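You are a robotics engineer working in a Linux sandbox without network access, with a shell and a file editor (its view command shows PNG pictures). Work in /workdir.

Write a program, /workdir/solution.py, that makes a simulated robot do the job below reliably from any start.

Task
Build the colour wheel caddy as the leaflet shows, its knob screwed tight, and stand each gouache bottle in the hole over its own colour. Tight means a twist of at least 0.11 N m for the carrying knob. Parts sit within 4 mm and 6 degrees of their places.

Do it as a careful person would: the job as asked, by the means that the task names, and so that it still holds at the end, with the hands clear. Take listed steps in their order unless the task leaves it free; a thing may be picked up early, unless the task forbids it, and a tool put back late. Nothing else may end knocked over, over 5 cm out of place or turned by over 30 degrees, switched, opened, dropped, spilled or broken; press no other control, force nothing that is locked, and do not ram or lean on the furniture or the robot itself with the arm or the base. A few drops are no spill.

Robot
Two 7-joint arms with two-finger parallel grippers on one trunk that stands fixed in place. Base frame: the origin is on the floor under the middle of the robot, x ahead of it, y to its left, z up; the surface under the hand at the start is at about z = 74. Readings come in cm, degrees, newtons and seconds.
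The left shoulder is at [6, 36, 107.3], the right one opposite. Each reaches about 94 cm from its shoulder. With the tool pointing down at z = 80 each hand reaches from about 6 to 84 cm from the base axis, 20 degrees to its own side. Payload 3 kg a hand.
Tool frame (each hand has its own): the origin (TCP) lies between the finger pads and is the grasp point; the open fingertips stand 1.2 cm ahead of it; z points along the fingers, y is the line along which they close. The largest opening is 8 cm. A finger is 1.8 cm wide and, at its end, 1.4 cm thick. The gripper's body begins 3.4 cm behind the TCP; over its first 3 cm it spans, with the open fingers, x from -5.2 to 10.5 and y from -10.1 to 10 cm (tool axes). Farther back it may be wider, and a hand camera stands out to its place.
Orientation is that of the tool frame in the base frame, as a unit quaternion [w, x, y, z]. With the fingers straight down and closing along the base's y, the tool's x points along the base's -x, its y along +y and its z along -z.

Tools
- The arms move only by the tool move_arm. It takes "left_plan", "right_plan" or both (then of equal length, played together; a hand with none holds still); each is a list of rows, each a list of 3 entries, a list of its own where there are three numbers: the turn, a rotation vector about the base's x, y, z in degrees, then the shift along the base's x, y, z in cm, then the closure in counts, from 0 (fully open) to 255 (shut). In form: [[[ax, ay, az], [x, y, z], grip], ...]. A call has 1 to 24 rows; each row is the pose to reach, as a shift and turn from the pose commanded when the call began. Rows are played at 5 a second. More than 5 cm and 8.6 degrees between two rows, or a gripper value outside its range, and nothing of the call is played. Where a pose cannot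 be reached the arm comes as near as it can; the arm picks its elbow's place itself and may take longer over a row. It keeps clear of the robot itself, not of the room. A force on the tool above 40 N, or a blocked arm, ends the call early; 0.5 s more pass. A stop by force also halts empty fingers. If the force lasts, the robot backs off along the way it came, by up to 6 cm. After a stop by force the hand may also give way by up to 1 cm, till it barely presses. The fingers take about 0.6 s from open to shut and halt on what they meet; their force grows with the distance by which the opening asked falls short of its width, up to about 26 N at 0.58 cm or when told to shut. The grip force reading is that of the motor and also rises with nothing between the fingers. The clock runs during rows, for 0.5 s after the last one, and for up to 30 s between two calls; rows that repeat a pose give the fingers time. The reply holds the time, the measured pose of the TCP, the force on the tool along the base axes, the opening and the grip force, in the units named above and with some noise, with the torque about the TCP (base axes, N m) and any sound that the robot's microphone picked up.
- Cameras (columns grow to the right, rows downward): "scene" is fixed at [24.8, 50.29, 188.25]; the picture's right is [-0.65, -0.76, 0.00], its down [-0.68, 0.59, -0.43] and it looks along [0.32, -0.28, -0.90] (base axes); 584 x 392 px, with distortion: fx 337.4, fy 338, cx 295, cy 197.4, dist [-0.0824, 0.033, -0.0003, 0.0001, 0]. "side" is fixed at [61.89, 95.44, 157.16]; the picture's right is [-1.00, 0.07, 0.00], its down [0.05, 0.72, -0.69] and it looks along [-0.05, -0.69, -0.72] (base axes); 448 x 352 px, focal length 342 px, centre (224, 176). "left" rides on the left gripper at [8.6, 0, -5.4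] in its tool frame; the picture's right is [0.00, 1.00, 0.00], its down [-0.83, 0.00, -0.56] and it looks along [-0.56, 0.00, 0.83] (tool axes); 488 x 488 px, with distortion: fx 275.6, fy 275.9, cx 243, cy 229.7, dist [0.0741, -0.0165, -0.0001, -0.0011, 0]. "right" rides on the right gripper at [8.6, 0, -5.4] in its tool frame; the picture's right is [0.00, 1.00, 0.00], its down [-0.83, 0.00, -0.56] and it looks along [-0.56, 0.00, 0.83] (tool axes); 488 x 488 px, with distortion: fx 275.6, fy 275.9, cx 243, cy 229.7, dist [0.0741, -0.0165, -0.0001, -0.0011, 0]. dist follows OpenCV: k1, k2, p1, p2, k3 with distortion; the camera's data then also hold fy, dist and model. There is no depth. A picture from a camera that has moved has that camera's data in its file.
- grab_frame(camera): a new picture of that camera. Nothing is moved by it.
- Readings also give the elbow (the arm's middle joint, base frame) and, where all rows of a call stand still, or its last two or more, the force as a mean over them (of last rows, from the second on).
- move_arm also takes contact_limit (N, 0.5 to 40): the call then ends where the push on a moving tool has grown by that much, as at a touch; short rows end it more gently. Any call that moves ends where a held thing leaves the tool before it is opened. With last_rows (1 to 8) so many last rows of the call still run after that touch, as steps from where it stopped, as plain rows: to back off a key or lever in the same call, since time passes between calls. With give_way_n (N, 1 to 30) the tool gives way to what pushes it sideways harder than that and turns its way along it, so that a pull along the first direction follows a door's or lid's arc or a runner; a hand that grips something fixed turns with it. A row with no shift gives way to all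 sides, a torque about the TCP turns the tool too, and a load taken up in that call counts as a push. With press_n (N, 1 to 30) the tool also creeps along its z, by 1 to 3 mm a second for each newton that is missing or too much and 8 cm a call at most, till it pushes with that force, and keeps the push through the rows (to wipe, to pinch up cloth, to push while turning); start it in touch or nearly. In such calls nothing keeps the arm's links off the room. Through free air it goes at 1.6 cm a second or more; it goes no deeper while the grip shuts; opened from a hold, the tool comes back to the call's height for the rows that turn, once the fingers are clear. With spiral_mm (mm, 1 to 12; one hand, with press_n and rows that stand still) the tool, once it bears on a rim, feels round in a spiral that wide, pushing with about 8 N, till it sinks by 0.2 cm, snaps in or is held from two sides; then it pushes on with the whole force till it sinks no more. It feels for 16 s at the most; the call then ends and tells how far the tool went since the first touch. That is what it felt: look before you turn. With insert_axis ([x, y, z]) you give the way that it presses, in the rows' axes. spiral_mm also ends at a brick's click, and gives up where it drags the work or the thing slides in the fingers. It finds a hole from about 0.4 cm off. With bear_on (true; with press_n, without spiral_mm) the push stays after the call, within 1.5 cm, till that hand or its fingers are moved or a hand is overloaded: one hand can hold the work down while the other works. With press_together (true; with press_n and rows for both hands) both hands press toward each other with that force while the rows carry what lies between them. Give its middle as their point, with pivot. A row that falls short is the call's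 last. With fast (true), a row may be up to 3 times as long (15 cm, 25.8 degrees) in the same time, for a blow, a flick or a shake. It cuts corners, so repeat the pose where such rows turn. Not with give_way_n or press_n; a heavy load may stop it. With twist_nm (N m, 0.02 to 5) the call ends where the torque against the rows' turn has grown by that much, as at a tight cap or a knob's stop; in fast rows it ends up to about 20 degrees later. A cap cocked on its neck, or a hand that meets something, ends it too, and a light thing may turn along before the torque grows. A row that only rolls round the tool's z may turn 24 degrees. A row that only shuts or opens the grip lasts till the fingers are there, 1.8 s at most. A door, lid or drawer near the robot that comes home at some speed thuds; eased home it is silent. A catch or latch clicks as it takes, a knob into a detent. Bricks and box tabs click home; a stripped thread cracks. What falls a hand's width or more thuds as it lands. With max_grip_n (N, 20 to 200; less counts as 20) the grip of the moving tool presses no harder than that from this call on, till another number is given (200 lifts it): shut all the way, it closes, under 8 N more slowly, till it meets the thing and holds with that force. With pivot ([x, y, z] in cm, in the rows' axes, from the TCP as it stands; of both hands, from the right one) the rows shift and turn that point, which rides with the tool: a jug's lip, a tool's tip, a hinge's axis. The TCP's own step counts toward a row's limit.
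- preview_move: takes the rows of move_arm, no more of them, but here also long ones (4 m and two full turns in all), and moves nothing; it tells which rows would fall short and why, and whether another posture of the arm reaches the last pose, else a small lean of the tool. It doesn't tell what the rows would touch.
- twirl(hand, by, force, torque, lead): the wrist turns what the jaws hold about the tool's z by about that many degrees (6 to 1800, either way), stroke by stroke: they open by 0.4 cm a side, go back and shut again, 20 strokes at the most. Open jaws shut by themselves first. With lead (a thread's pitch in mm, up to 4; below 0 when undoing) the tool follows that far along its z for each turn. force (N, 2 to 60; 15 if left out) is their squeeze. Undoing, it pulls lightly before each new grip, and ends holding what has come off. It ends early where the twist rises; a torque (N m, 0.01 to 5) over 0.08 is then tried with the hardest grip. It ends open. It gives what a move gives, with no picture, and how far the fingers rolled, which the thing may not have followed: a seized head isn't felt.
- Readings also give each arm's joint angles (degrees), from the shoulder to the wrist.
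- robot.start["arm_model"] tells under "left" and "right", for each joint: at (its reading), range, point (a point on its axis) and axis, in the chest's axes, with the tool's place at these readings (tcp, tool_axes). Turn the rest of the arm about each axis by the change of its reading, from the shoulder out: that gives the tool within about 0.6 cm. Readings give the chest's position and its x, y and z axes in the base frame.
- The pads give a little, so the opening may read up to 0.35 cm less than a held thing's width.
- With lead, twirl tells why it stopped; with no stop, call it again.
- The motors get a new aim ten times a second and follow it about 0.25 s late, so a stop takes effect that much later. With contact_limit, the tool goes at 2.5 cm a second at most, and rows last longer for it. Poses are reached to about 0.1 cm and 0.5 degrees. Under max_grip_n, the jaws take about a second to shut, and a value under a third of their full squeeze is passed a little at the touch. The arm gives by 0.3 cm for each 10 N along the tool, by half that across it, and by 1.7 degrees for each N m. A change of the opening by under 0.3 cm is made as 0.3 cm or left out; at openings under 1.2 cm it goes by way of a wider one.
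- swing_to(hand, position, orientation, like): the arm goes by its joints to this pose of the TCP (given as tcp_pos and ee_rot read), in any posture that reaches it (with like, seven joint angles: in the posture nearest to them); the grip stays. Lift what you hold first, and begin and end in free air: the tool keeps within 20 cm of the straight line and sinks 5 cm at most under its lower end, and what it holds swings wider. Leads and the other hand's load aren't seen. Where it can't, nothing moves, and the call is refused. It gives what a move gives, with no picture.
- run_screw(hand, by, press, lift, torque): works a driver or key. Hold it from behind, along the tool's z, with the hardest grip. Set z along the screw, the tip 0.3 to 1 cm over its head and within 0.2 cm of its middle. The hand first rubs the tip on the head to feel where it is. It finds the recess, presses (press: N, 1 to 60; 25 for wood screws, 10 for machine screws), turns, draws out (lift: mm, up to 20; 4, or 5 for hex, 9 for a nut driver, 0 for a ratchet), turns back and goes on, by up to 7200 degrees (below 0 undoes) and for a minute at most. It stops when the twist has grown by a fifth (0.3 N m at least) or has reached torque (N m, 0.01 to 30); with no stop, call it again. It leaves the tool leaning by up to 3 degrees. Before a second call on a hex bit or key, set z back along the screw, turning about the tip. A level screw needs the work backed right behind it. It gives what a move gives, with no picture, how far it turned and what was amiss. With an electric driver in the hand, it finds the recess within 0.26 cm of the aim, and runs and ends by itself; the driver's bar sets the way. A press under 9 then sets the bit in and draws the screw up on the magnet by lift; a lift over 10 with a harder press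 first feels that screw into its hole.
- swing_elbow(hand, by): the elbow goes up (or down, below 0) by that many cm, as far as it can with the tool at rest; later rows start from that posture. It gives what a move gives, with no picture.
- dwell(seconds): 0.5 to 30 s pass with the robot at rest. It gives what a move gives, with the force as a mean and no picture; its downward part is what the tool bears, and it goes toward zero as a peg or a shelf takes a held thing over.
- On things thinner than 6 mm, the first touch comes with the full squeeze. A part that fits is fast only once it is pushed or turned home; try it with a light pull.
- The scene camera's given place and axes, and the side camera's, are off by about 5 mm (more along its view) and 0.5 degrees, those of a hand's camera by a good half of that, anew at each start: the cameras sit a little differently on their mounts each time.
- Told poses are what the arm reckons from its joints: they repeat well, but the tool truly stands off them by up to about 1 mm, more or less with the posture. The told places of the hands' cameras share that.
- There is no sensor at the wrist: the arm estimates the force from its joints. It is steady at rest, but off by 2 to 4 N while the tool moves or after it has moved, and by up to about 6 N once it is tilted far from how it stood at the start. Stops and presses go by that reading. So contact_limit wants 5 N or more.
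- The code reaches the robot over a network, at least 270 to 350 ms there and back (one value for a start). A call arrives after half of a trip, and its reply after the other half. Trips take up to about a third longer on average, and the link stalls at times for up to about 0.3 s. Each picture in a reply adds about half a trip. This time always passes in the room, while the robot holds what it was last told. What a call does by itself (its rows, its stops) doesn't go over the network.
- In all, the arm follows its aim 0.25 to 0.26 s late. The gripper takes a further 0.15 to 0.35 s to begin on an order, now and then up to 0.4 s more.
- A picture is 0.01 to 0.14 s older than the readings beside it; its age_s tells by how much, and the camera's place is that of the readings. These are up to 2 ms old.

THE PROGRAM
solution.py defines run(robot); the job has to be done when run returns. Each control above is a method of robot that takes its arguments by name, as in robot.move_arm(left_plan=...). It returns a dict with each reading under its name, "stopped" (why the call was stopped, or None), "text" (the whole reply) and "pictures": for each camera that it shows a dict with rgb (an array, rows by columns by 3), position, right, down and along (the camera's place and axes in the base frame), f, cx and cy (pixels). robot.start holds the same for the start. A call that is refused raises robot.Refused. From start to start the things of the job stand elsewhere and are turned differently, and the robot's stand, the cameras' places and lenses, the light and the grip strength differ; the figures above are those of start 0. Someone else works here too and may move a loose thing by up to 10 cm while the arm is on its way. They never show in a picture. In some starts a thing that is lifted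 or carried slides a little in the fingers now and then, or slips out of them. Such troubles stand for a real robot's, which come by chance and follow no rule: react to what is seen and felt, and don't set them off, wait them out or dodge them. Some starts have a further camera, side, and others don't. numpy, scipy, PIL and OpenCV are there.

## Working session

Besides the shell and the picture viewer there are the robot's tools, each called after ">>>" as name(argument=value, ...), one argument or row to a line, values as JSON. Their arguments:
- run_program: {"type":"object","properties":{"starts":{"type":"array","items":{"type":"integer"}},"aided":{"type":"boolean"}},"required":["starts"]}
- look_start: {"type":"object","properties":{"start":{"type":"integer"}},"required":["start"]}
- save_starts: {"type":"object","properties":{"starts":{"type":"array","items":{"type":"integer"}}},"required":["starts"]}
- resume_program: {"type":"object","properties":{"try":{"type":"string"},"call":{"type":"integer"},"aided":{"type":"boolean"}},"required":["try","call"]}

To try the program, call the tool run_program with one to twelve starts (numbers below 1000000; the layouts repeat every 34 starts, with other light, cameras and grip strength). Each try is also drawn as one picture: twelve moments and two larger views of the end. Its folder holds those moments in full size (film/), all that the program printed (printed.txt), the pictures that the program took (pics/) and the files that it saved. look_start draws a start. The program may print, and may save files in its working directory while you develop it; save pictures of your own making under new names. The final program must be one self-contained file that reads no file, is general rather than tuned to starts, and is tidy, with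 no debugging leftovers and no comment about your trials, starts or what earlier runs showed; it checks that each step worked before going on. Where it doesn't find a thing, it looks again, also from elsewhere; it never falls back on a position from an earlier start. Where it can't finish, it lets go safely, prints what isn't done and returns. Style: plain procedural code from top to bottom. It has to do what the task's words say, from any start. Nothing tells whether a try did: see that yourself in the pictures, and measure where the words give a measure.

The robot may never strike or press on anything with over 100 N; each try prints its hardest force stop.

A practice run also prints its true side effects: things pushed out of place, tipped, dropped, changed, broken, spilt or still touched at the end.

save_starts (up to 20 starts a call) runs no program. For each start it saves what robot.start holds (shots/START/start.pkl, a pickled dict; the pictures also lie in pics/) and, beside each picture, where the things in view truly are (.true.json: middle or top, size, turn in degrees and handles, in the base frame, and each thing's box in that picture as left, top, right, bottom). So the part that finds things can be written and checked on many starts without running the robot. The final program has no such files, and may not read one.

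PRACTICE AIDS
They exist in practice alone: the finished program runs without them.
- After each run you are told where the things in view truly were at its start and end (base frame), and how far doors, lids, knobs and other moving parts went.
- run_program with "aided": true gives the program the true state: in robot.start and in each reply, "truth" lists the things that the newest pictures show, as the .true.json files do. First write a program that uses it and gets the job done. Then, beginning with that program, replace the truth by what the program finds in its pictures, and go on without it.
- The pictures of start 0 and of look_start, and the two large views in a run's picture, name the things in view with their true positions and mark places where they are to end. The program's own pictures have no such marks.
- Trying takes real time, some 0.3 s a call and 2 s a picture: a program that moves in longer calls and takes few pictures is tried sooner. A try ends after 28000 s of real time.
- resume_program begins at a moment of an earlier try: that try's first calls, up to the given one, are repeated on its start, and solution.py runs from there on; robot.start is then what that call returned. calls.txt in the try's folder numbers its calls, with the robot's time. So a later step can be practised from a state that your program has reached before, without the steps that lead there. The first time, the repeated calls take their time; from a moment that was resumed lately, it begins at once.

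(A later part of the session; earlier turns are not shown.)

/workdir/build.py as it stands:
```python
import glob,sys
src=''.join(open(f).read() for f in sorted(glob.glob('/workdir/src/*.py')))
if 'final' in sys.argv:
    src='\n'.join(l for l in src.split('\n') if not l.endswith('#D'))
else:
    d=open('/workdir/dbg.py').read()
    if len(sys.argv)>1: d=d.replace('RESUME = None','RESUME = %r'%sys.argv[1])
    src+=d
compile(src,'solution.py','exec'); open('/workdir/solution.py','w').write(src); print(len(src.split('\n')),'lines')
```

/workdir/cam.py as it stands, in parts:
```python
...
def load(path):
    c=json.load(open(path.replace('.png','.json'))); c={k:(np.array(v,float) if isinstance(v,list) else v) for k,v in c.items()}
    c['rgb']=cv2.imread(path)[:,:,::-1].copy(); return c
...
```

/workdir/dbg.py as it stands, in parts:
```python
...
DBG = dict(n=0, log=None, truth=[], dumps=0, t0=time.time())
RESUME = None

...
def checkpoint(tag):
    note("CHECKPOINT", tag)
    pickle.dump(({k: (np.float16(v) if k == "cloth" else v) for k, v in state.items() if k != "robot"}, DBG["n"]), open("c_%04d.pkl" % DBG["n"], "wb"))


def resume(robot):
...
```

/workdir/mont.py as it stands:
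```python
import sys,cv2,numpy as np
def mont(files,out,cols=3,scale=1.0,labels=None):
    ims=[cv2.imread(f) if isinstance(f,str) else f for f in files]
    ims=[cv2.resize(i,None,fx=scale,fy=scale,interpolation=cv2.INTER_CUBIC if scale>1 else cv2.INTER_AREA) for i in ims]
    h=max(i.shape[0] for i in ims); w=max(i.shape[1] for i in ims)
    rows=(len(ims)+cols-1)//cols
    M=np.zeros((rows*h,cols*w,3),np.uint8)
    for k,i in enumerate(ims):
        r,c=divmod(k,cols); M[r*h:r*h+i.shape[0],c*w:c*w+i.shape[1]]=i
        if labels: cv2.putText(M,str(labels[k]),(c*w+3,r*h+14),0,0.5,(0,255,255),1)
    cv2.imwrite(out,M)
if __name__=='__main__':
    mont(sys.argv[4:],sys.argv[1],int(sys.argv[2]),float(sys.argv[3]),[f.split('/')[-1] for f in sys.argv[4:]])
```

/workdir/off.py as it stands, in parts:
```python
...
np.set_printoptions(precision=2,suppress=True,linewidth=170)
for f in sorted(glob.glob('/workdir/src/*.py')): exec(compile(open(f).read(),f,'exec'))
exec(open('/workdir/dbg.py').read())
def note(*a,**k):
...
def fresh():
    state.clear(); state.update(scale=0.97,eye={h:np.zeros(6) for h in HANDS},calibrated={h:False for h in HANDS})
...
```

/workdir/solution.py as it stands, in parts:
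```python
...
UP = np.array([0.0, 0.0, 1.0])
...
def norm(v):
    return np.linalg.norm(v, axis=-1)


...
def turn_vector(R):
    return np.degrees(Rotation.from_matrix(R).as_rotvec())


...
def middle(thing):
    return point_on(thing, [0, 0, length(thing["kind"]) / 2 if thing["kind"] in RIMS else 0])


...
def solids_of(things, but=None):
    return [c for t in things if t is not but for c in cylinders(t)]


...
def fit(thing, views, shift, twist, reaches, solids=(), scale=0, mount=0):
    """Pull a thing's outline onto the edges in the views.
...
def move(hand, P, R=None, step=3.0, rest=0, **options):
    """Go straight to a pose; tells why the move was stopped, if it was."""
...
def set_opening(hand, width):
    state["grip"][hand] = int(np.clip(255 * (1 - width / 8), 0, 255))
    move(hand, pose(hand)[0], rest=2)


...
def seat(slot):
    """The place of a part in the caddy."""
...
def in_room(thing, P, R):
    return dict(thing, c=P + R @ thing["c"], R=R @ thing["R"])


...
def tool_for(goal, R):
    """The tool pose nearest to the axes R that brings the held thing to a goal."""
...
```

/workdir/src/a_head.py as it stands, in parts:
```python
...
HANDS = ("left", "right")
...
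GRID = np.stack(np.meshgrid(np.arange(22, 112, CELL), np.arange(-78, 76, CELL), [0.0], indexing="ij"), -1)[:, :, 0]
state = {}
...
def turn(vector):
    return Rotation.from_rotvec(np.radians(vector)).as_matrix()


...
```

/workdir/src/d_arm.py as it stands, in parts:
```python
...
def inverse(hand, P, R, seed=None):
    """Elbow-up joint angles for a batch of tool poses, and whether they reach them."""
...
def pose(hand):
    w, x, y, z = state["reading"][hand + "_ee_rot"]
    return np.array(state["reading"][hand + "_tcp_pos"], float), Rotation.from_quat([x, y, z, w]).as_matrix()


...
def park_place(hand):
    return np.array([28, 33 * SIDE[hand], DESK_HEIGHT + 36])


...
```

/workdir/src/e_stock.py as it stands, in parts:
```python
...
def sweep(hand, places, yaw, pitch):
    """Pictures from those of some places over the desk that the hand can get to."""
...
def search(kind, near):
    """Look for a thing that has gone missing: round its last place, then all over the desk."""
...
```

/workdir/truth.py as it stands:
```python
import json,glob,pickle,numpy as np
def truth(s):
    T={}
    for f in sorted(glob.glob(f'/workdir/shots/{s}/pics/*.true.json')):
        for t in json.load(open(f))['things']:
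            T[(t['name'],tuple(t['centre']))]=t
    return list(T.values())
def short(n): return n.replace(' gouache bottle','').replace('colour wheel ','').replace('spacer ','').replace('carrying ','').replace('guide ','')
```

```bash
cd /workdir && sed -i 's/return np.array(\[28, 33 \* SIDE\[hand\], DESK_HEIGHT + 36\])/return np.array([34, 38 * SIDE[hand], DESK_HEIGHT + 36])/' src/d_arm.py && cat > t11.py <<'E'
from off import *
import copy
class Mock:
    class Refused(Exception): pass
    def __init__(s,S0): s.r=dict(S0,stopped=None); s.start=S0
    def setp(s,h,P,R,seed):
        q,ok=inverse(h,P[None],R[None],np.array([seed])); x,y,z,w=Rotation.from_matrix(R).as_quat()
        if not ok[0]: print('unreach',h,P)
        s.r=dict(s.r); s.r[h+'_tcp_pos']=list(P); s.r[h+'_ee_rot']=[w,x,y,z]; s.r[h+'_joint angles']=list(q[0]); return s.r
    def move_arm(s,**k):
        h='left' if 'left_plan' in k else 'right'; row=k[h+'_plan'][-1]; P,R=pose(h)
        return s.setp(h,P+row[1],turn(row[0])@R,s.r[h+'_joint angles'])
    def swing_to(s,hand,position,orientation,like):
        w,x,y,z=orientation; return s.setp(hand,np.array(position),Rotation.from_quat([x,y,z,w]).as_matrix(),like)
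def look(h): return None
for s in range(34):
    S0=pickle.load(open(f'shots/{s}/start.pkl','rb')); fresh()
    state.update(robot=Mock(S0),reading=S0,arms=S0['arm_model'],chest=np.array(S0['chest position']),held=None,base=None,loose=[],built=[],desk=74.,grip={h:0 for h in HANDS},cloth=np.zeros(GRID.shape[:2],np.float32))
    try:
        v=sweep("left", [(46, 42), (66, 42), (66, 18), (48, 10)], 0, 10)+sweep("right", [(48, -10), (66, -6), (66, -30), (46, -30)], 0, 10); print(s,len(v),end='; ')
    except RuntimeError as e: print(s,e,S0['left_tcp_pos'],S0['right_tcp_pos'])
E
python3 t11.py
```

```text
Traceback (most recent call last):
  File "/workdir/t11.py", line 20, in <module>
    v=sweep("left", [(46, 42), (66, 42), (66, 18), (48, 10)], 0, 10)+sweep("right", [(48, -10), (66, -6), (66, -30), (46, -30)], 0, 10); print(s,len(v),end='; ')
      ~~~~~^^^^^^^^^^^^^^^^^^^^^^^^^^^^^^^^^^^^^^^^^^^^^^^^^^^^^^^^^
  File "/workdir/src/e_stock.py", line 119, in sweep
    views.append(look(hand))
                 ~~~~^^^^^^
  File "/workdir/src/d_arm.py", line 230, in look
    picture = state["robot"].grab_frame(camera=hand)["pictures"][hand]
              ^^^^^^^^^^^^^^^^^^^^^^^^^
AttributeError: 'Mock' object has no attribute 'grab_frame'
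```

```bash
cd /workdir && sed -i 's/^def look(h): return None/import off; off.look=lambda h: None/' t11.py && python3 t11.py
```

```text
0 8; 1 8; 2 8; 3 8; 4 8; 5 8; 6 8; 7 8; 8 8; 9 8; 10 8; 11 8; 12 8; 13 8; 14 8; 15 8; 16 8; 17 8; 18 8; 19 8; 20 8; 21 8; 22 8; 23 8; 24 8; 25 8; 26 8; 27 8; 28 8; 29 8; 30 8; 31 8; 32 8; 33 8; 
```

```bash
cd /workdir && python3 build.py
```

```text
1609 lines
```

>>> run_program(
  starts=[7],
  aided=true,
)

```text
start 7: the program crashed; ended at 357 s after 229 calls; force stops 0; side effects: caddy guide is still touched; picture: runs/010_start7/film.png
truly, at the start (base frame, cm): colour wheel base middle [64.3, 10.0, 79.2], turned -85.0 degrees; spacer pillar middle [40.2, 43.8, 76.7], turned -158.0 degrees; spacer pillar middle [58.9, 23.0, 77.3], turned -179.0 degrees; spacer pillar middle [57.3, 46.9, 77.3], turned -55.0 degrees; spacer pillar middle [42.4, 16.0, 76.7], turned 7.0 degrees; guide plate middle [66.7, 36.3, 75.6], turned -85.0 degrees; red gouache bottle middle [66.4, -24.8, 79.4], turned 128.0 degrees; orange gouache bottle middle [81.8, 7.6, 79.4], turned 77.0 degrees; yellow gouache bottle middle [68.8, -17.3, 79.4], turned 72.0 degrees; green gouache bottle middle [93.0, -23.2, 75.5], turned -82.0 degrees; teal gouache bottle middle [63.2, -8.8, 79.4], turned -85.0 degrees; blue gouache bottle middle [80.5, 2.0, 79.4], turned 174.0 degrees; purple gouache bottle middle [75.3, -34.2, 76.9], turned -161.0 degrees; pink gouache bottle middle [74.4, -12.7, 79.4], turned 69.0 degrees; carrying knob middle [51.6, -11.0, 75.9], turned -143.0 degrees; painted t-shirt middle [76.8, -43.1, 76.8], its own corners (two of the hem, then the upper outer ends) [[75.6, -35.1, 74.0], [76.7, -42.6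, 74.1], [67.5, -48.8, 74.0], [83.9, -36.7, 74.0]], the middle of its top edge [75.4, -51.5, 74.4], 20% lying open
truly, at the end (base frame, cm): colour wheel base middle [64.3, 10.0, 79.2], turned -84.0 degrees; spacer pillar middle [58.9, 9.0, 77.3], turned -89.0 degrees; spacer pillar middle [66.9, 7.8, 78.6], turned 156.0 degrees; spacer pillar middle [61.8, 11.6, 78.9], turned 61.0 degrees; spacer pillar middle [63.3, 11.7, 77.4], turned -3.0 degrees; guide plate middle [64.4, 10.0, 89.0], turned -85.0 degrees; red gouache bottle middle [66.4, -24.8, 79.4], turned 128.0 degrees; orange gouache bottle middle [81.8, 7.6, 79.4], turned 77.0 degrees; yellow gouache bottle middle [68.8, -17.3, 79.4], turned 72.0 degrees; green gouache bottle middle [93.0, -23.2, 75.5], turned -82.0 degrees; teal gouache bottle middle [63.2, -8.8, 79.4], turned -85.0 degrees; blue gouache bottle middle [80.5, 2.0, 79.4], turned 174.0 degrees; purple gouache bottle middle [75.3, -34.2, 76.9], turned -161.0 degrees; pink gouache bottle middle [74.4, -12.7, 79.4], turned 69.0 degrees; carrying knob middle [51.8, -11.2, 75.9], turned -118.0 degrees; caddy project board middle [66.3, 10.2, 74.8], turned -85.0 degrees
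Traceback (most recent call last):
  File "solution.py", line 1543, in run
    fill(slot)
    ~~~~^^^^^^
  File "solution.py", line 1528, in fill
    put_in(plan["hand"], slot)
    ~~~~~~^^^^^^^^^^^^^^^^^^^^
  File "solution.py", line 1480, in put_in
    P, R = tool_for(aim_for(slot, hand, views), R)
                    ~~~~~~~^^^^^^^^^^^^^^^^^^^
  File "solution.py", line 1443, in aim_for
    raise RuntimeError("the caddy is not where it was")
RuntimeError: the caddy is not where it was
```

```bash
cd /workdir && ls runs/010_start7 | head -30; grep -v -E " (look|swing_to|travel) " runs/010_start7/log.txt | cut -c1-220 | sed -n 1,130p
```

```text
c_0086.pkl
c_0121.pkl
c_0150.pkl
c_0185.pkl
c_0214.pkl
calls.txt
d_hold_0098.pkl
d_hold_0102.pkl
d_hold_0105.pkl
d_hold_0133.pkl
d_hold_0137.pkl
d_hold_0140.pkl
d_hold_0162.pkl
d_hold_0166.pkl
d_hold_0169.pkl
d_hold_0197.pkl
d_hold_0201.pkl
d_hold_0204.pkl
d_hold_0226.pkl
d_hold_0229.pkl
d_survey_0086.pkl
film
film.png
log.txt
pics
printed.txt
solution.py
  29 t  46.7 r  28 calibrated left [64.32 10.01 76.63] score 0.96 [-0.14 -0.05 -0.07  0.06 -0.09 -0.17] 0.9839253513356603 TRUE[colour e[ 0.02  0.01 -0.02] tilt 0.0/0]
  40 t  67.1 r  40 calibrated right [64.3   9.93 76.61] score 0.97 [ 0.08 -0.22 -0.35 -0.16 -0.25  0.21] 0.9839253513356603 TRUE[colour e[ 0.   -0.07 -0.03] tilt 0.0/0]
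  86 t 137.7 r  99 pillar scores [(([42., 16.]), 0, (0.82)), (([57., 47.]), 0, (0.78)), (([40., 44.]), 0, (0.77)), (([59., 23.]), 0, (0.75)), (([55., 38.]), 83, (0.32)), (([50., 46.]), 87, (0.31)), (([51., 33.]), 0, (0.3
  86 t 137.7 r  99 stock plate None 0 [66.69 36.33 75.1 ] tilt 0 score 0.95 TRUE[guide e[-0.01  0.03 -0.01] tilt 0.1/0]
  86 t 137.7 r  99 stock bottle yellow 48 [ 68.77 -17.38  79.4 ] tilt 0 score 0.83 TRUE[yellow e[-0.03 -0.08  0.  ] tilt 0.0/0]
  86 t 137.7 r  99 stock bottle teal 192 [63.16 -8.87 79.36] tilt 0 score 0.74 TRUE[teal e[-0.04 -0.07 -0.04] tilt 0.0/0]
  86 t 137.7 r  99 stock bottle red 15 [ 66.36 -24.84  79.43] tilt 0 score 0.81 TRUE[red e[-0.04 -0.04  0.03] tilt 0.0/0]
  86 t 137.7 r  99 stock bottle pink 342 [ 74.35 -12.72  79.41] tilt 0 score 0.77 TRUE[pink e[-0.05 -0.02  0.01] tilt 0.0/0]
  86 t 137.7 r  99 stock bottle blue 235 [80.56  1.99 79.35] tilt 0 score 0.79 TRUE[blue e[ 0.06 -0.01 -0.05] tilt 0.0/0]
  86 t 137.7 r  99 stock bottle orange 27 [81.84  7.66 79.32] tilt 0 score 0.79 TRUE[orange e[ 0.04  0.06 -0.08] tilt 0.0/0]
  86 t 137.7 r  99 stock bottle green 121 [ 92.99 -23.25  75.44] tilt 90 score 0.74 TRUE[green e[-0.01 -0.05 -0.06] tilt 89.9/90]
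  86 t 137.7 r  99 stock bottle purple 269 [ 75.3  -34.29  76.83] tilt 71 score 0.71 TRUE[purple e[-0.   -0.09 -0.07] tilt 71.5/71]
  86 t 137.7 r  99 stock knob None 0 [ 51.59 -11.07  75.83] tilt 73 score 0.77 TRUE[carrying e[-0.01 -0.07 -0.07] tilt 73.2/72]
  86 t 137.7 r  99 stock pillar None 0 [42.4  16.07 76.66] tilt 0 score 0.82 TRUE[spacer e[-0.    0.07 -0.04] tilt 0.0/0]
  86 t 137.7 r  99 stock pillar None 0 [57.29 46.91 77.25] tilt 0 score 0.78 TRUE[spacer e[-0.01  0.01 -0.05] tilt 0.0/0]
  86 t 137.7 r  99 stock pillar None 0 [40.2  43.83 76.66] tilt 0 score 0.77 TRUE[spacer e[-0.    0.03 -0.04] tilt 0.0/0]
  86 t 137.7 r  99 stock pillar None 0 [58.89 23.06 77.25] tilt 0 score 0.75 TRUE[spacer e[-0.01  0.06 -0.05] tilt 0.0/0]
  86 t 137.7 r  99 CHECKPOINT pillar 1
  86 t 137.7 r 101 PLAN pillar 1 [42.4  16.07 76.66] tilt 0 ('left', ((4.2, 42, 0, 1.8), (330)), 'cost 1.7', True, ([66.43, 12.5 , 75.83]), (0.0))
  89 t 160.5 r 110 move_arm {} l [42.32, 16.09, 87.59] F [1.4, -0.1, -0.8] w 7.99  
  90 t 160.5 r 111 follow pillar None [42.44 16.07 76.63] moved [ 0.04  0.   -0.03] tilt 0.0 score 0.71 TRUE[spacer e[ 0.04  0.07 -0.07] tilt 0.0/0]
  91 t 162.7 r 112 move_arm {} l [42.5, 16.1, 81.63] F [1.7, 1.2, -1.7] w 3.27  
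  92 t 162.7 r 112 follow pillar None [42.44 16.04 76.6 ] moved [ 0.   -0.02 -0.03] tilt 0.0 score 0.72 TRUE[spacer e[ 0.04  0.04 -0.1 ] tilt 0.0/0]
  93 t 165.6 r 114 move_arm {'contact_limit': 9} l [42.44, 16.06, 78.01] F [1.9, 1.0, -0.2] w 3.27  
  94 t 165.6 r 114 at grip [-0.   -0.01  0.01] 0.74 TRUE[spacer e[ 0.04  0.04 -0.09] tilt 0.0/0] tcp err [0.   0.02 0.03]
  95 t 168.4 r 116 move_arm {} l [42.45, 16.06, 77.98] F [2.15, 1.14, -0.04] w 1.43  
  96 t 169.7 r 117 move_arm {} l [42.43, 16.02, 79.98] F [1.9, 1.6, -1.0] w 1.43  
  97 t 170.9 r 118 move_arm {} l [42.38, 16.05, 84.01] F [2.3, 0.8, -1.8] w 1.43  
  98 t 170.9 r 119 hold pillar shift [ 0.01 -0.02 -0.03] turn [ 0.07 -0.07  0.06] score 0.78 w 0.00 est TRUE[spacer e[ 0.01  0.05 -0.13] tilt 0.1/0] fit TRUE[spacer e[ 0.01  0.02 -0.1 ] tilt 0.2/0]
  98 t 170.9 r 119 release cost 0.48
  99 t 172.8 r 120 move_arm {} l [42.46, 16.01, 91.53] F [1.2, 1.3, -2.0] w 1.43  
 101 t 176.8 r 125 move_arm {} l [66.48, 12.51, 84.84] F [3.5, 1.2, -0.2] w 1.43  
 102 t 176.8 r 125 hold pillar shift [ 0.01 -0.01 -0.03] turn [ 0.03 -0.12  0.03] score 0.75 w 0.00 est TRUE[spacer e[-0.02  0.01 -0.12] tilt 0.1/0] fit TRUE[spacer e[-0.    0.01 -0.09] tilt 0.2/0]
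 102 t 176.8 r 125 base [0.03 0.07 0.02] 0.07 score 0.96 221 TRUE[colour e[ 0.04  0.   -0.01] tilt 0.0/0]
 103 t 178.6 r 127 move_arm {} l [66.53, 12.62, 83.19] F [2.4, 0.1, -2.2] w 1.43  
 104 t 180.0 r 128 move_arm {} l [66.45, 12.58, 81.96] F [2.2, 1.5, -1.5] w 1.43  
 105 t 180.0 r 129 hold pillar shift [ 0.01 -0.01 -0.04] turn [ 0.05 -0.27  0.05] score 0.76 w 0.00 est TRUE[spacer e[ 0.08  0.06 -0.15] tilt 0.1/0] fit TRUE[spacer e[ 0.1   0.06 -0.12] tilt 0.4/0]
 105 t 180.0 r 129 base [0.   0.01 0.  ] 0.04 score 0.95 223 TRUE[colour e[ 0.04  0.02 -0.01] tilt 0.0/0]
 106 t 181.6 r 130 move_arm {} l [66.5, 12.65, 81.65] F [1.4, -0.5, -1.8] w 1.43  
 107 t 182.9 r 131 move_arm {} l [66.47, 12.65, 81.17] F [1.7, -0.3, -1.0] w 1.43  
 107 t 182.9 r 131 over pillar 1 err [-0.03  0.02 -0.05] [ 0.03 -0.02  0.29]
 108 t 185.3 r 134 move_arm {'contact_limit': 6} l [66.46, 12.64, 80.56] F [2.0, 0.3, -0.6] w 1.43 STOP stopped in row 7 (left hand): the force on the tool changed by as much as was asked; the commanded pose now lies on 
 108 t 185.3 r 134 feel 0 0 err [-0.04  0.01  0.53] stopped in row 7 (left hand): the force on the tool changed by as much as was asked; the commanded pose now lies on the row's line, as far along as the tool got [2.0, 0
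 109 t 186.6 r 136 move_arm {} l [66.63, 12.71, 81.04] F [2.4, 0.5, -0.5] w 1.43  
 110 t 187.6 r 137 move_arm {} l [66.61, 12.63, 80.84] F [1.8, 0.3, -1.2] w 1.43  
 111 t 189.3 r 139 move_arm {'contact_limit': 6} l [66.63, 12.59, 80.69] F [2.8, -0.6, -1.7] w 1.43 STOP stopped in row 4 (left hand): the force on the tool changed by as much as was asked; the commanded pose now lies on
 111 t 189.3 r 139 feel 1 0 err [ 0.04 -0.07  0.66] stopped in row 4 (left hand): the force on the tool changed by as much as was asked; the commanded pose now lies on the row's line, as far along as the tool got [2.8, -
 112 t 190.7 r 141 move_arm {} l [66.36, 12.59, 81.15] F [2.5, -0.2, -1.0] w 1.43  
 113 t 191.9 r 141 move_arm {} l [66.41, 12.59, 80.93] F [2.4, 1.5, -1.0] w 1.43  
 114 t 194.8 r 145 move_arm {'contact_limit': 6} l [66.47, 12.58, 79.89] F [2.9, 0.2, 0.4] w 1.43 STOP stopped in row 9 (left hand): the force on the tool changed by as much as was asked; the commanded pose now lies on t
 114 t 194.8 r 145 feel -1 0 err [ 0.07 -0.01 -0.14] stopped in row 9 (left hand): the force on the tool changed by as much as was asked; the commanded pose now lies on the row's line, as far along as the tool got [2.9, 
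 115 t 195.9 r 147 move_arm {} l [66.39, 12.62, 80.03] F [2.5, 0.4, -1.0] w 1.43  
 116 t 197.5 r 149 move_arm {} l [66.39, 12.62, 80.02] F [2.35, 0.49, -1.1] w 2.43  {'heard': 'thud'}
 117 t 199.0 r 150 move_arm {} l [66.42, 12.62, 82.47] F [2.8, -0.2, -0.8] w 2.43  
 118 t 200.3 r 151 move_arm {} l [66.39, 12.63, 86.0] F [3.4, 0.3, -1.0] w 2.43  
 120 t 202.0 r 153 move_arm {} l [66.36, 12.6, 91.99] F [2.4, 1.3, -1.5] w 2.43  
 121 t 202.0 r 153 base [-0.04 -0.01  0.01] 0.02 score 0.93 453 TRUE[colour e[0.   0.01 0.  ] tilt 0.0/0]
 121 t 202.0 r 153 seated? pillar 1 [-0.    0.02 -0.02] tilt 0.2 score 0.39 104 TRUE[spacer e[ 0.02  0.1  -2.11] tilt 0.2/0]
 121 t 202.0 r 153 CHECKPOINT pillar 2
 121 t 202.0 r 154 PLAN pillar 2 [57.29 46.91 77.25] tilt 0 ('left', ((4.5, -30, 0, 1.8), (195)), 'cost 1.4', True, ([61.72, 12.13, 75.86]), (0.0))
 122 t 205.9 r 156 move_arm {} l [66.35, 12.61, 91.97] F [2.52, 0.87, -1.25] w 7.99  
 124 t 212.9 r 160 move_arm {} l [57.35, 46.89, 88.18] F [0.9, 0.0, 0.9] w 7.99  
 125 t 212.9 r 161 follow pillar None [57.2  46.87 77.16] moved [-0.09 -0.04 -0.09] tilt 0.0 score 0.83 TRUE[spacer e[-0.1  -0.03 -0.14] tilt 0.0/0]
 126 t 215.1 r 162 move_arm {} l [57.2, 46.88, 82.1] F [2.0, 0.9, 0.3] w 3.35  
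 127 t 215.1 r 163 follow pillar None [57.27 46.89 77.23] moved [0.07 0.02 0.07] tilt 0.0 score 0.79 TRUE[spacer e[-0.03 -0.01 -0.07] tilt 0.0/0]
 128 t 217.8 r 164 move_arm {'contact_limit': 9} l [57.24, 46.86, 78.91] F [2.1, 0.4, -0.5] w 3.35  
 129 t 217.8 r 164 at grip [0.03 0.   0.02] 0.76 TRUE[spacer e[-0.   -0.   -0.05] tilt 0.0/0] tcp err [-0.03 -0.03  0.01]
 130 t 220.6 r 168 move_arm {} l [57.24, 46.86, 78.92] F [2.11, 0.53, -0.44] w 1.35  
 131 t 221.8 r 169 move_arm {} l [57.21, 46.88, 80.88] F [2.1, 0.4, 0.1] w 1.35  
 132 t 223.1 r 170 move_arm {} l [57.23, 46.93, 84.87] F [2.5, 0.6, -1.3] w 1.35  
 133 t 223.1 r 171 hold pillar shift [-0.03 -0.04  0.02] turn [-0.05  0.71  0.03] score 0.68 w 0.00 est TRUE[spacer e[-0.02 -0.01  0.03] tilt 0.2/0] fit TRUE[spacer e[-0.06  0.01  0.02] tilt 0.8/0]
 133 t 223.1 r 171 release cost 0.09
 134 t 225.0 r 173 move_arm {} l [57.18, 46.92, 91.88] F [2.5, 0.7, -1.1] w 1.35  
 136 t 230.1 r 177 move_arm {} l [61.72, 12.06, 85.15] F [0.3, -0.6, 1.9] w 1.35  
 137 t 230.1 r 177 hold pillar shift [-0.02 -0.    0.03] turn [ 0.01  0.93 -0.01] score 0.77 w 0.00 est TRUE[spacer e[-0.02  0.01 -0.  ] tilt 0.2/0] fit TRUE[spacer e[ 0.   -0.02 -0.02] tilt 0.8/0]
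 137 t 230.1 r 177 base [0.02 0.02 0.03] 0.04 score 0.94 230 TRUE[colour e[0.02 0.03 0.03] tilt 0.0/0]
 138 t 231.8 r 179 move_arm {} l [61.85, 12.2, 83.63] F [0.5, -0.5, 1.3] w 1.35  
 139 t 233.1 r 180 move_arm {} l [61.73, 12.05, 82.36] F [0.3, -0.2, 1.3] w 1.35  
 140 t 233.1 r 181 hold pillar shift [-0.01  0.    0.02] turn [ 0.02  0.79 -0.01] score 0.71 w 0.00 est TRUE[spacer e[ 0.07 -0.01 -0.05] tilt 0.2/0] fit TRUE[spacer e[ 0.09 -0.03 -0.06] tilt 0.6/0]
 140 t 233.1 r 181 base [-0.01 -0.02 -0.  ] -0.00 score 0.91 217 TRUE[colour e[0.01 0.   0.03] tilt 0.0/0]
 141 t 234.9 r 182 move_arm {} l [61.86, 12.11, 81.92] F [-0.3, 1.0, 1.9] w 1.35  
 142 t 236.0 r 183 move_arm {} l [61.82, 12.02, 81.62] F [-0.2, 0.5, 3.7] w 1.35  
 142 t 236.0 r 183 over pillar 2 err [ 0.03 -0.06  0.05] [-0.11 -0.06 -0.46]
 143 t 239.2 r 189 move_arm {'contact_limit': 6} l [61.74, 12.05, 80.31] F [0.3, 0.3, 2.5] w 1.35 STOP stopped in row 11 (left hand): the force on the tool changed by as much as was asked; the commanded pose now lies on 
 143 t 239.2 r 189 feel 0 0 err [-0.05 -0.03 -0.07] stopped in row 11 (left hand): the force on the tool changed by as much as was asked; the commanded pose now lies on the row's line, as far along as the tool got [0.3, 
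 144 t 240.3 r 191 move_arm {} l [61.8, 12.11, 80.42] F [-0.5, -0.4, 2.3] w 1.35  
 145 t 242.2 r 194 move_arm {} l [61.8, 12.11, 80.42] F [-0.39, -0.19, 2.32] w 2.35  
 146 t 243.7 r 194 move_arm {} l [61.79, 12.15, 82.78] F [0.6, 0.3, 2.1] w 2.35  
 147 t 245.0 r 195 move_arm {} l [61.75, 12.08, 86.33] F [-0.6, -1.1, 1.7] w 2.35  
 149 t 246.8 r 197 move_arm {} l [61.74, 12.13, 92.3] F [0.9, -0.6, 0.4] w 2.35  
 150 t 246.8 r 197 base [-0.    0.    0.01] 0.01 score 0.93 429 TRUE[colour e[0.   0.   0.03] tilt 0.0/0]
 150 t 246.8 r 197 seated? pillar 2 [ 0.03  0.01 -0.02] tilt 0.2 score 0.72 98 TRUE[spacer e[0.06 0.03 0.02] tilt 0.2/0]
 150 t 246.8 r 197 CHECKPOINT pillar 3
 150 t 246.8 r 198 PLAN pillar 3 [40.2  43.83 76.66] tilt 0 ('left', ((4.2, 42, 0, 1.8), (15)), 'cost 1.2', True, ([62.19,  7.43, 75.89]), (0.0))
 151 t 250.4 r 200 move_arm {} l [61.76, 12.12, 92.39] F [0.67, -0.69, 1.39] w 7.99  
 153 t 254.2 r 202 move_arm {} l [40.21, 43.81, 87.65] F [0.4, 0.3, -1.7] w 7.99  
 154 t 254.2 r 203 follow pillar None [40.23 43.82 76.56] moved [ 0.04 -0.01 -0.1 ] tilt 0.0 score 0.86 TRUE[spacer e[ 0.03  0.02 -0.14] tilt 0.0/0]
 155 t 256.4 r 204 move_arm {} l [40.26, 43.86, 81.5] F [2.6, 0.6, -0.4] w 3.32  
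 156 t 256.4 r 204 follow pillar None [40.24 43.82 76.55] moved [ 0.   -0.   -0.01] tilt 0.0 score 0.84 TRUE[spacer e[ 0.04  0.02 -0.15] tilt 0.0/0]
 157 t 259.3 r 206 move_arm {'contact_limit': 9} l [40.26, 43.8, 77.86] F [1.6, 0.4, -1.1] w 3.32  
 158 t 259.3 r 207 at grip [-0.   -0.01  0.06] 0.81 TRUE[spacer e[ 0.04  0.01 -0.09] tilt 0.0/0] tcp err [ 0.02 -0.02 -0.06]
 159 t 262.1 r 208 move_arm {} l [40.25, 43.81, 77.87] F [1.51, 0.44, -1.11] w 1.43  
 160 t 263.4 r 210 move_arm {} l [40.24, 43.81, 79.9] F [2.7, -0.1, -1.2] w 1.43  
 161 t 264.7 r 211 move_arm {} l [40.22, 43.81, 83.94] F [2.9, 1.0, -0.5] w 1.43  
 162 t 264.7 r 212 hold pillar shift [ 0.02 -0.02 -0.02] turn [-0.09 -0.04 -0.09] score 0.90 w 0.00 est TRUE[spacer e[ 0.01  0.   -0.07] tilt 0.1/0] fit TRUE[spacer e[ 0.01 -0.01 -0.04] tilt 0.1/0]
 162 t 264.7 r 212 release cost 0.38
 163 t 266.6 r 213 move_arm {} l [40.23, 43.76, 91.39] F [4.0, 0.0, -0.7] w 1.43  
 165 t 270.5 r 217 move_arm {} l [62.18, 7.42, 84.76] F [0.3, 1.8, 0.6] w 1.43  
 166 t 270.5 r 218 hold pillar shift [ 0.02 -0.01 -0.01] turn [-0.05  0.07 -0.04] score 0.88 w 0.00 est TRUE[spacer e[-0.01  0.02 -0.02] tilt 0.4/1] fit TRUE[spacer e[-0.02  0.03  0.  ] tilt 0.4/1]
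 166 t 270.5 r 218 base [ 0.   -0.02  0.01] -0.03 score 0.97 195 TRUE[colour e[ 0.   -0.02  0.04] tilt 0.0/0]
 167 t 272.4 r 220 move_arm {} l [62.25, 7.27, 83.14] F [-0.7, 1.7, 0.2] w 1.43  
 168 t 273.7 r 221 move_arm {} l [62.16, 7.36, 81.9] F [-0.3, 1.3, 0.7] w 1.43  
 169 t 273.7 r 222 hold pillar shift [ 0.01 -0.   -0.01] turn [-0.05 -0.09 -0.05] score 0.84 w 0.00 est TRUE[spacer e[ 0.03 -0.05 -0.07] tilt 0.3/0] fit TRUE[spacer e[ 0.03 -0.05 -0.05] tilt 0.4/0]
 169 t 273.7 r 222 base [ 0.01 -0.01  0.  ] 0.01 score 0.96 186 TRUE[colour e[ 0.01 -0.03  0.05] tilt 0.0/0]
 170 t 275.4 r 223 move_arm {} l [62.21, 7.33, 81.5] F [-0.1, 1.7, 1.3] w 1.43  
 171 t 276.5 r 224 move_arm {} l [62.17, 7.3, 81.11] F [-1.0, 3.2, 1.8] w 1.43  
 171 t 276.5 r 224 over pillar 3 err [-0.03 -0.02 -0.02] [ 0.4  -0.29 -0.04]
 172 t 279.0 r 229 move_arm {'contact_limit': 6} l [62.2, 7.36, 80.52] F [-1.5, 1.0, 0.3] w 1.43 STOP stopped in row 8 (left hand): the force on the tool changed by as much as was asked; the commanded pose now lies on th
 172 t 279.0 r 229 feel 0 0 err [-0.    0.04  0.57] stopped in row 8 (left hand): the force on the tool changed by as much as was asked; the commanded pose now lies on the row's line, as far along as the tool got [-1.5, 
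 173 t 280.2 r 231 move_arm {} l [62.24, 7.18, 81.03] F [-1.2, 2.1, 1.1] w 1.43  
 174 t 281.3 r 232 move_arm {} l [62.17, 7.23, 80.76] F [-0.6, 0.9, 0.8] w 1.43  
 175 t 283.1 r 235 move_arm {'contact_limit': 6} l [62.17, 7.22, 80.63] F [-0.9, 1.0, -0.1] w 1.43 STOP stopped in row 4 (left hand): the force on the tool changed by as much as was asked; the commanded pose now lies on 
 175 t 283.1 r 235 feel 1 0 err [-0.03 -0.    0.68] stopped in row 4 (left hand): the force on the tool changed by as much as was asked; the commanded pose now lies on the row's line, as far along as the tool got [-0.9, 
 176 t 284.4 r 237 move_arm {} l [62.26, 7.42, 81.08] F [-1.0, 1.5, -0.5] w 1.43  
 177 t 285.4 r 238 move_arm {} l [62.16, 7.47, 80.88] F [-0.9, 1.5, 0.0] w 1.43  
 178 t 288.3 r 243 move_arm {'contact_limit': 6} l [62.22, 7.4, 79.83] F [0.4, 1.7, 1.2] w 1.43 STOP stopped in row 9 (left hand): the force on the tool changed by as much as was asked; the commanded pose now lies on the
 178 t 288.3 r 243 feel -1 0 err [ 0.01 -0.02 -0.12] stopped in row 9 (left hand): the force on the tool changed by as much as was asked; the commanded pose now lies on the row's line, as far along as the tool got [0.4, 
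 179 t 289.4 r 245 move_arm {} l [62.21, 7.38, 79.93] F [0.3, 1.1, 1.1] w 1.43  
 180 t 291.2 r 248 move_arm {} l [62.21, 7.38, 79.93] F [0.29, 1.15, 1.14] w 2.43  
 181 t 292.7 r 250 move_arm {} l [62.26, 7.41, 82.38] F [-0.4, 1.7, 0.5] w 2.43  
```

View /workdir/runs/010_start7/film.png

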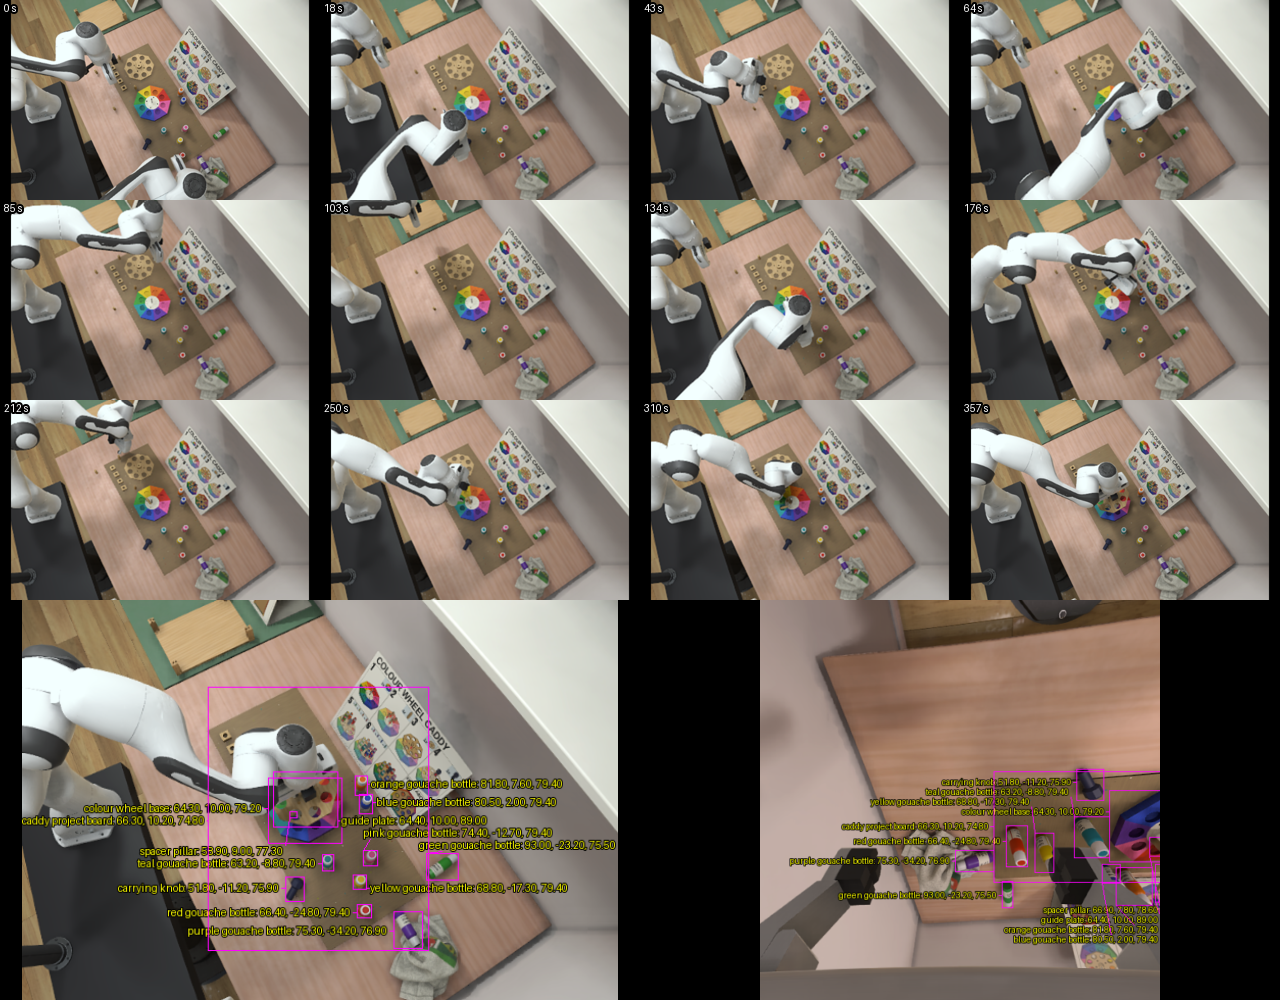

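```bash
cd /workdir && cat > lg.py <<'E'
import sys,re
# lg.py run from to [all]
run,a,b=sys.argv[1],int(sys.argv[2]),int(sys.argv[3]); allv=len(sys.argv)>4
for l in open(f'/workdir/runs/{run}/log.txt'):
    try: n=int(l[:5])
    except: print(l.rstrip()[:200]); continue
    if not a<=n<=b: continue
    w=l[19:]
    if not allv and re.search(r'^ ?(look|swing_to|travel|move_arm \{\}|release cost|stock)',w.strip()) and 'STOP' not in l and 'heard' not in l: continue
    l=re.sub(r'(STOP )?stopped in row (\d+) \((\w+) hand\): the force on the tool changed by as much as was asked; the commanded pose now lies on the row.s line, as far along as the tool got',r'TOUCH\2',l)
    l=re.sub(r' t *[\d.]+ r *\d+','',l,1); l=re.sub(r'\[ +','[',re.sub(r' +',' ',l))
    print(l.rstrip()[:230])
E
python3 lg.py 010_start7 180 229; ls runs/010_start7/pics | sed -n '1,200p' | grep png | tr '\n' ' ' | cut -c1-900
```

```text
 185 base [0.01 0.03 -0.03] 0.00 score 0.96 400 TRUE[colour e[0.02 -0. 0.02] tilt 0.0/0]
 185 seated? pillar 3 [0.01 -0.03 0.01] tilt 0.6 score 0.20 104 TRUE[spacer e[0.11 -0.01 -2.06] tilt 0.6/0]
 185 CHECKPOINT pillar 4
 185 PLAN pillar 4 [58.89 23.06 77.25] tilt 0 ('left', ((4.5, 30, 0, 1.8), (330)), 'cost 1.2', True, ([66.9 , 7.88, 75.87]), (0.0))
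 189 follow pillar None [58.95 23.02 77.09] moved [0.06 -0.03 -0.16] tilt 0.0 score 0.88 TRUE[spacer e[0.05 0.02 -0.21] tilt 0.0/0]
 189 follow plate None [66.7 36.31 75.14] moved [0.01 -0.01 0.04] tilt 0.1 score 0.97 TRUE[guide e[-0. 0.01 0.04] tilt 0.1/0]
 191 follow pillar None [58.96 23.03 77.19] moved [0. 0.01 0.1 ] tilt 0.0 score 0.82 TRUE[spacer e[0.06 0.03 -0.11] tilt 0.0/0]
 192 move_arm {'contact_limit': 9} l [58.95, 23.03, 78.85] F [-0.3, 0.6, -0.7] w 3.32
 193 at grip [-0.01 0. 0.03] 0.83 TRUE[spacer e[0.05 0.03 -0.08] tilt 0.0/0] tcp err [-0.01 0. -0.01]
 197 hold pillar shift [0.01 -0.03 0.01] turn [-0.19 0.17 -0.11] score 0.76 w 0.00 est TRUE[spacer e[0.04 0.07 -0.07] tilt 0.3/0] fit TRUE[spacer e[0.02 0.05 -0.07] tilt 0.0/0]
 201 hold pillar shift [0.01 -0.01 -0. ] turn [-0.13 -0.07 -0.07] score 0.78 w 0.00 est TRUE[spacer e[0.01 -0.01 -0.03] tilt 0.2/1] fit TRUE[spacer e[-0. -0.02 -0.02] tilt 0.4/1]
 201 base [-0.01 -0.01 0. ] 0.01 score 0.94 208 TRUE[colour e[0.01 -0.01 0.02] tilt 0.0/0]
 204 hold pillar shift [0.02 0. -0.01] turn [-0.2 0.09 -0.12] score 0.87 w 0.00 est TRUE[spacer e[-0.02 0.04 -0.07] tilt 0.5/0] fit TRUE[spacer e[-0.03 0.06 -0.05] tilt 0.3/0]
 204 base [0.02 0.02 -0. ] 0.00 score 0.93 194 TRUE[colour e[0.02 0.01 0.02] tilt 0.0/0]
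 206 over pillar 4 err [-0.06 0.05 0.08] [0.03 -0.19 0.1 ]
 207 move_arm {'contact_limit': 6} l [66.93, 7.83, 80.24] F [0.1, 2.0, 1.4] w 1.38 TOUCH11 {'stopped in row 11 (left hand)': "the force on the tool changed by as much as was asked; the commanded pose now lies on the row's line, as
 207 feel 0 0 err [-0.02 -0.03 -0.05] TOUCH11 [0.1, 2.0, 1.4]
 214 base [0.01 -0.01 -0.01] -0.02 score 0.95 438 TRUE[colour e[0.04 0. 0.01] tilt 0.0/0]
 214 seated? pillar 4 [0.02 -0.01 0.02] tilt 0.1 score 0.90 104 TRUE[spacer e[0.03 0.07 0.04] tilt 0.1/0]
 214 CHECKPOINT plate
 214 PLAN plate [66.7 36.31 75.14] tilt 0 ('left', ((1.25, 0, 0, 1.6), (270)), 'cost 0.8', True, ([64.34, 10. , 81.18]), (0.0))
 218 follow plate None [66.68 36.31 75.1 ] moved [-0.01 0. -0.04] tilt 0.0 score 0.99 TRUE[guide e[-0.02 0.01 -0. ] tilt 0.0/0]
 220 follow plate None [66.69 36.32 75.12] moved [0. 0. 0.02] tilt 0.0 score 0.97 TRUE[guide e[-0.01 0.02 0.01] tilt 0.0/0]
 221 move_arm {'contact_limit': 9} l [66.65, 36.4, 76.37] F [1.5, -0.6, 1.4] w 4.75
 222 at grip [0. -0. 0.] 0.93 TRUE[guide e[-0.01 0.01 0.01] tilt 0.0/0] tcp err [-0.04 0.09 0.02]
 226 hold plate shift [-0.01 -0.02 0.01] turn [-0.08 -0.05 -0.01] score 0.92 w 0.00 est TRUE[guide e[0.04 -0.02 -0. ] tilt 0.1/0] fit TRUE[guide e[0.03 -0.03 -0.01] tilt 0.1/0]
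 229 hold plate shift [-0. -0.01 0.01] turn [-0.08 -0.04 0. ] score 0.90 w 0.00 est TRUE[guide e[0.06 0.05 0.05] tilt 0.1/0] fit TRUE[guide e[0.05 0.05 0.05] tilt 0.0/0]
 229 base [0. 0. 0.] 0.00 score 0.00 0 TRUE[colour e[0.04 0. 0.01] tilt 0.0/0]
000_left.png 000_right.png 000_scene.png 000_side.png 003_left.png 006_left.png 008_left.png 010_left.png 015_right.png 017_right.png 020_right.png 022_right.png 026_left.png 029_left.png 031_left.png 034_left.png 036_left.png 040_right.png 043_right.png 045_right.png 048_right.png 050_right.png 054_left.png 056_left.png 059_left.png 061_left.png 064_left.png 066_left.png 069_left.png 071_left.png 074_left.png 076_left.png 079_left.png 081_left.png 085_right.png 088_right.png 092_right.png 094_right.png 097_right.png 099_right.png 101_right.png 104_right.png 106_right.png 111_left.png 113_left.png 116_left.png 120_left.png 125_left.png 128_left.png 144_left.png 146_left.png 151_left.png 153_left.png 155_left.png 160_left.png 164_left.png 167_left.png 176_left.png 178_left.png 183_left.png 185_left.png 187_left.png 192_left.png 196_left.png 199_left.png 215_left.png 217_left.png 221_left./workdir/lg.py:11: DeprecationWarning: 'count' is passed as positional argument
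  l=re.sub(r' t *[\d.]+ r *\d+','',l,1); l=re.sub(r'\[ +','[',re.sub(r' +',' ',l))
```

```bash
cd /workdir && sed -i "s/'',l,1)/'',l,count=1)/" lg.py && cat > pm.py <<'E'
import sys,cv2,numpy as np
# pm.py run out x0 y0 x1 y1 zoom names...
run=sys.argv[1]; x0,y0,x1,y1=map(int,sys.argv[2:6]); z=float(sys.argv[6]); ims=[]
import glob
for n in sys.argv[7:]:
    f=glob.glob(f'/workdir/runs/{run}/pics/{n}*.png')[0]
    im=cv2.resize(cv2.imread(f)[y0:y1,x0:x1],None,fx=z,fy=z,interpolation=cv2.INTER_CUBIC); cv2.putText(im,n,(3,14),0,.5,(255,255,255)); ims.append(im)
c=min(len(ims),max(1,1300//ims[0].shape[1]))
while len(ims)%c: ims.append(0*ims[0])
cv2.imwrite('/workdir/v/m.png',np.vstack([np.hstack(ims[i:i+c]) for i in range(0,len(ims),c)]))
E
python3 pm.py 010_start7 120 120 380 400 1.5 128_ 144_ 146_ 199_ 215_ 217_; sed -n 100,122p runs/010_start7/calls.txt | cut -c1-200
```

```text
100 175.5 s swing_to
101 176.8 s move_arm
102 177.2 s grab_frame
103 178.6 s move_arm
104 180.0 s move_arm
105 180.4 s grab_frame
106 181.6 s move_arm
107 182.9 s move_arm
108 185.3 s move_arm
109 186.6 s move_arm
110 187.6 s move_arm
111 189.3 s move_arm
112 190.7 s move_arm
113 191.9 s move_arm
114 194.8 s move_arm
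115 195.9 s move_arm
116 197.5 s move_arm
117 199.0 s move_arm
118 200.3 s move_arm
119 200.6 s grab_frame
120 202.0 s move_arm
121 202.4 s grab_frame
122 205.9 s move_arm
```

View /workdir/v/m.png

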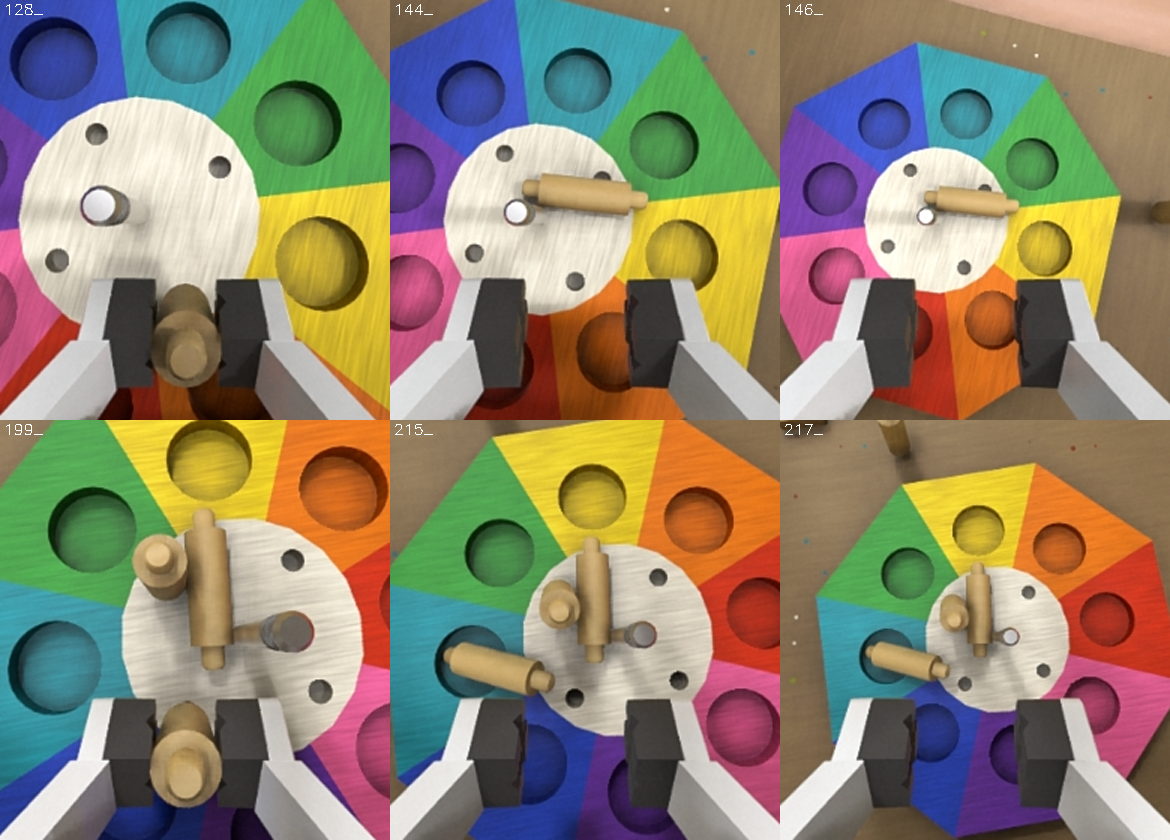

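```bash
cd /workdir && cat > build.py <<'E'
import glob,sys
# build.py [final] [checkpoint.pkl] [experiment.py]
src=''.join(open(f).read() for f in sorted(glob.glob('/workdir/src/*.py')))
if 'final' in sys.argv:
    src='\n'.join(l for l in src.split('\n') if not l.endswith('#D'))
else:
    d=open('/workdir/dbg.py').read()
    for a in sys.argv[1:]:
        if a.endswith('.pkl'): d=d.replace('RESUME = None','RESUME = %r'%('/workdir/runs/'+a))
        if a.endswith('.py'): d+='\n'+open(a).read()
    src+=d
compile(src,'solution.py','exec'); open('/workdir/solution.py','w').write(src); print(len(src.split('\n')),'lines')
E
cat >> dbg.py <<'E'


def from_dump(robot, path):
    resume(robot)
    data, st, DBG["truth"] = pickle.load(open("/workdir/runs/" + path, "rb"))
    state.update(st, robot=robot, cloth=np.zeros(GRID.shape[:2], np.float32))
    if "left_tcp_pos" in robot.start:
        state["reading"] = robot.start
    return data


def tr(kind, near):
    x = min([x for x in DBG["truth"] if kind in x["name"]], key=lambda x: norm(np.array(x["centre"]) - near))
    return x["centre"], x["tilt"]
E
cat > exp/e1.py <<'E'
def run(robot):
    from_dump(robot, "010_start7/d_hold_0105.pkl"); hand="left"
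    P,R=tool_for(seat("pillar 1"),pose(hand)[1])
    def show(tag):
        v=look(hand); own=[dict(v,P=np.zeros(3),R=np.eye(3))]; held=state["held"]
        f=fit(held,own,[0.25,0.15,0.25],[1,3,1],(8,5,3,2,2))
        b=fit(state["base"],[v],[0.5,0.5,0.15],[0,0,3],(5,3,2,2),solids_of([in_room(held,v["P"],v["R"])]))
        r=state["reading"]
        print(tag,pose(hand)[0]-P,"F",r.get("left_mean force"),r["left_torque"],"inhand",middle(f)-middle(held),turn_vector(f["R"]@held["R"].T),"base",b["c"]-state["base"]["c"],*tr("pillar",P))
    for z in np.arange(1.0,-0.21,-0.1):
        move(hand,P+z*UP,R,rest=2); show("%.1f"%z)
    move(hand,P+0.05*UP,R,rest=2); show("up")
    set_opening(hand,2.4); show("open"); print(state["reading"].get("heard"))
E
python3 build.py exp/e1.py
```

```text
1637 lines
```

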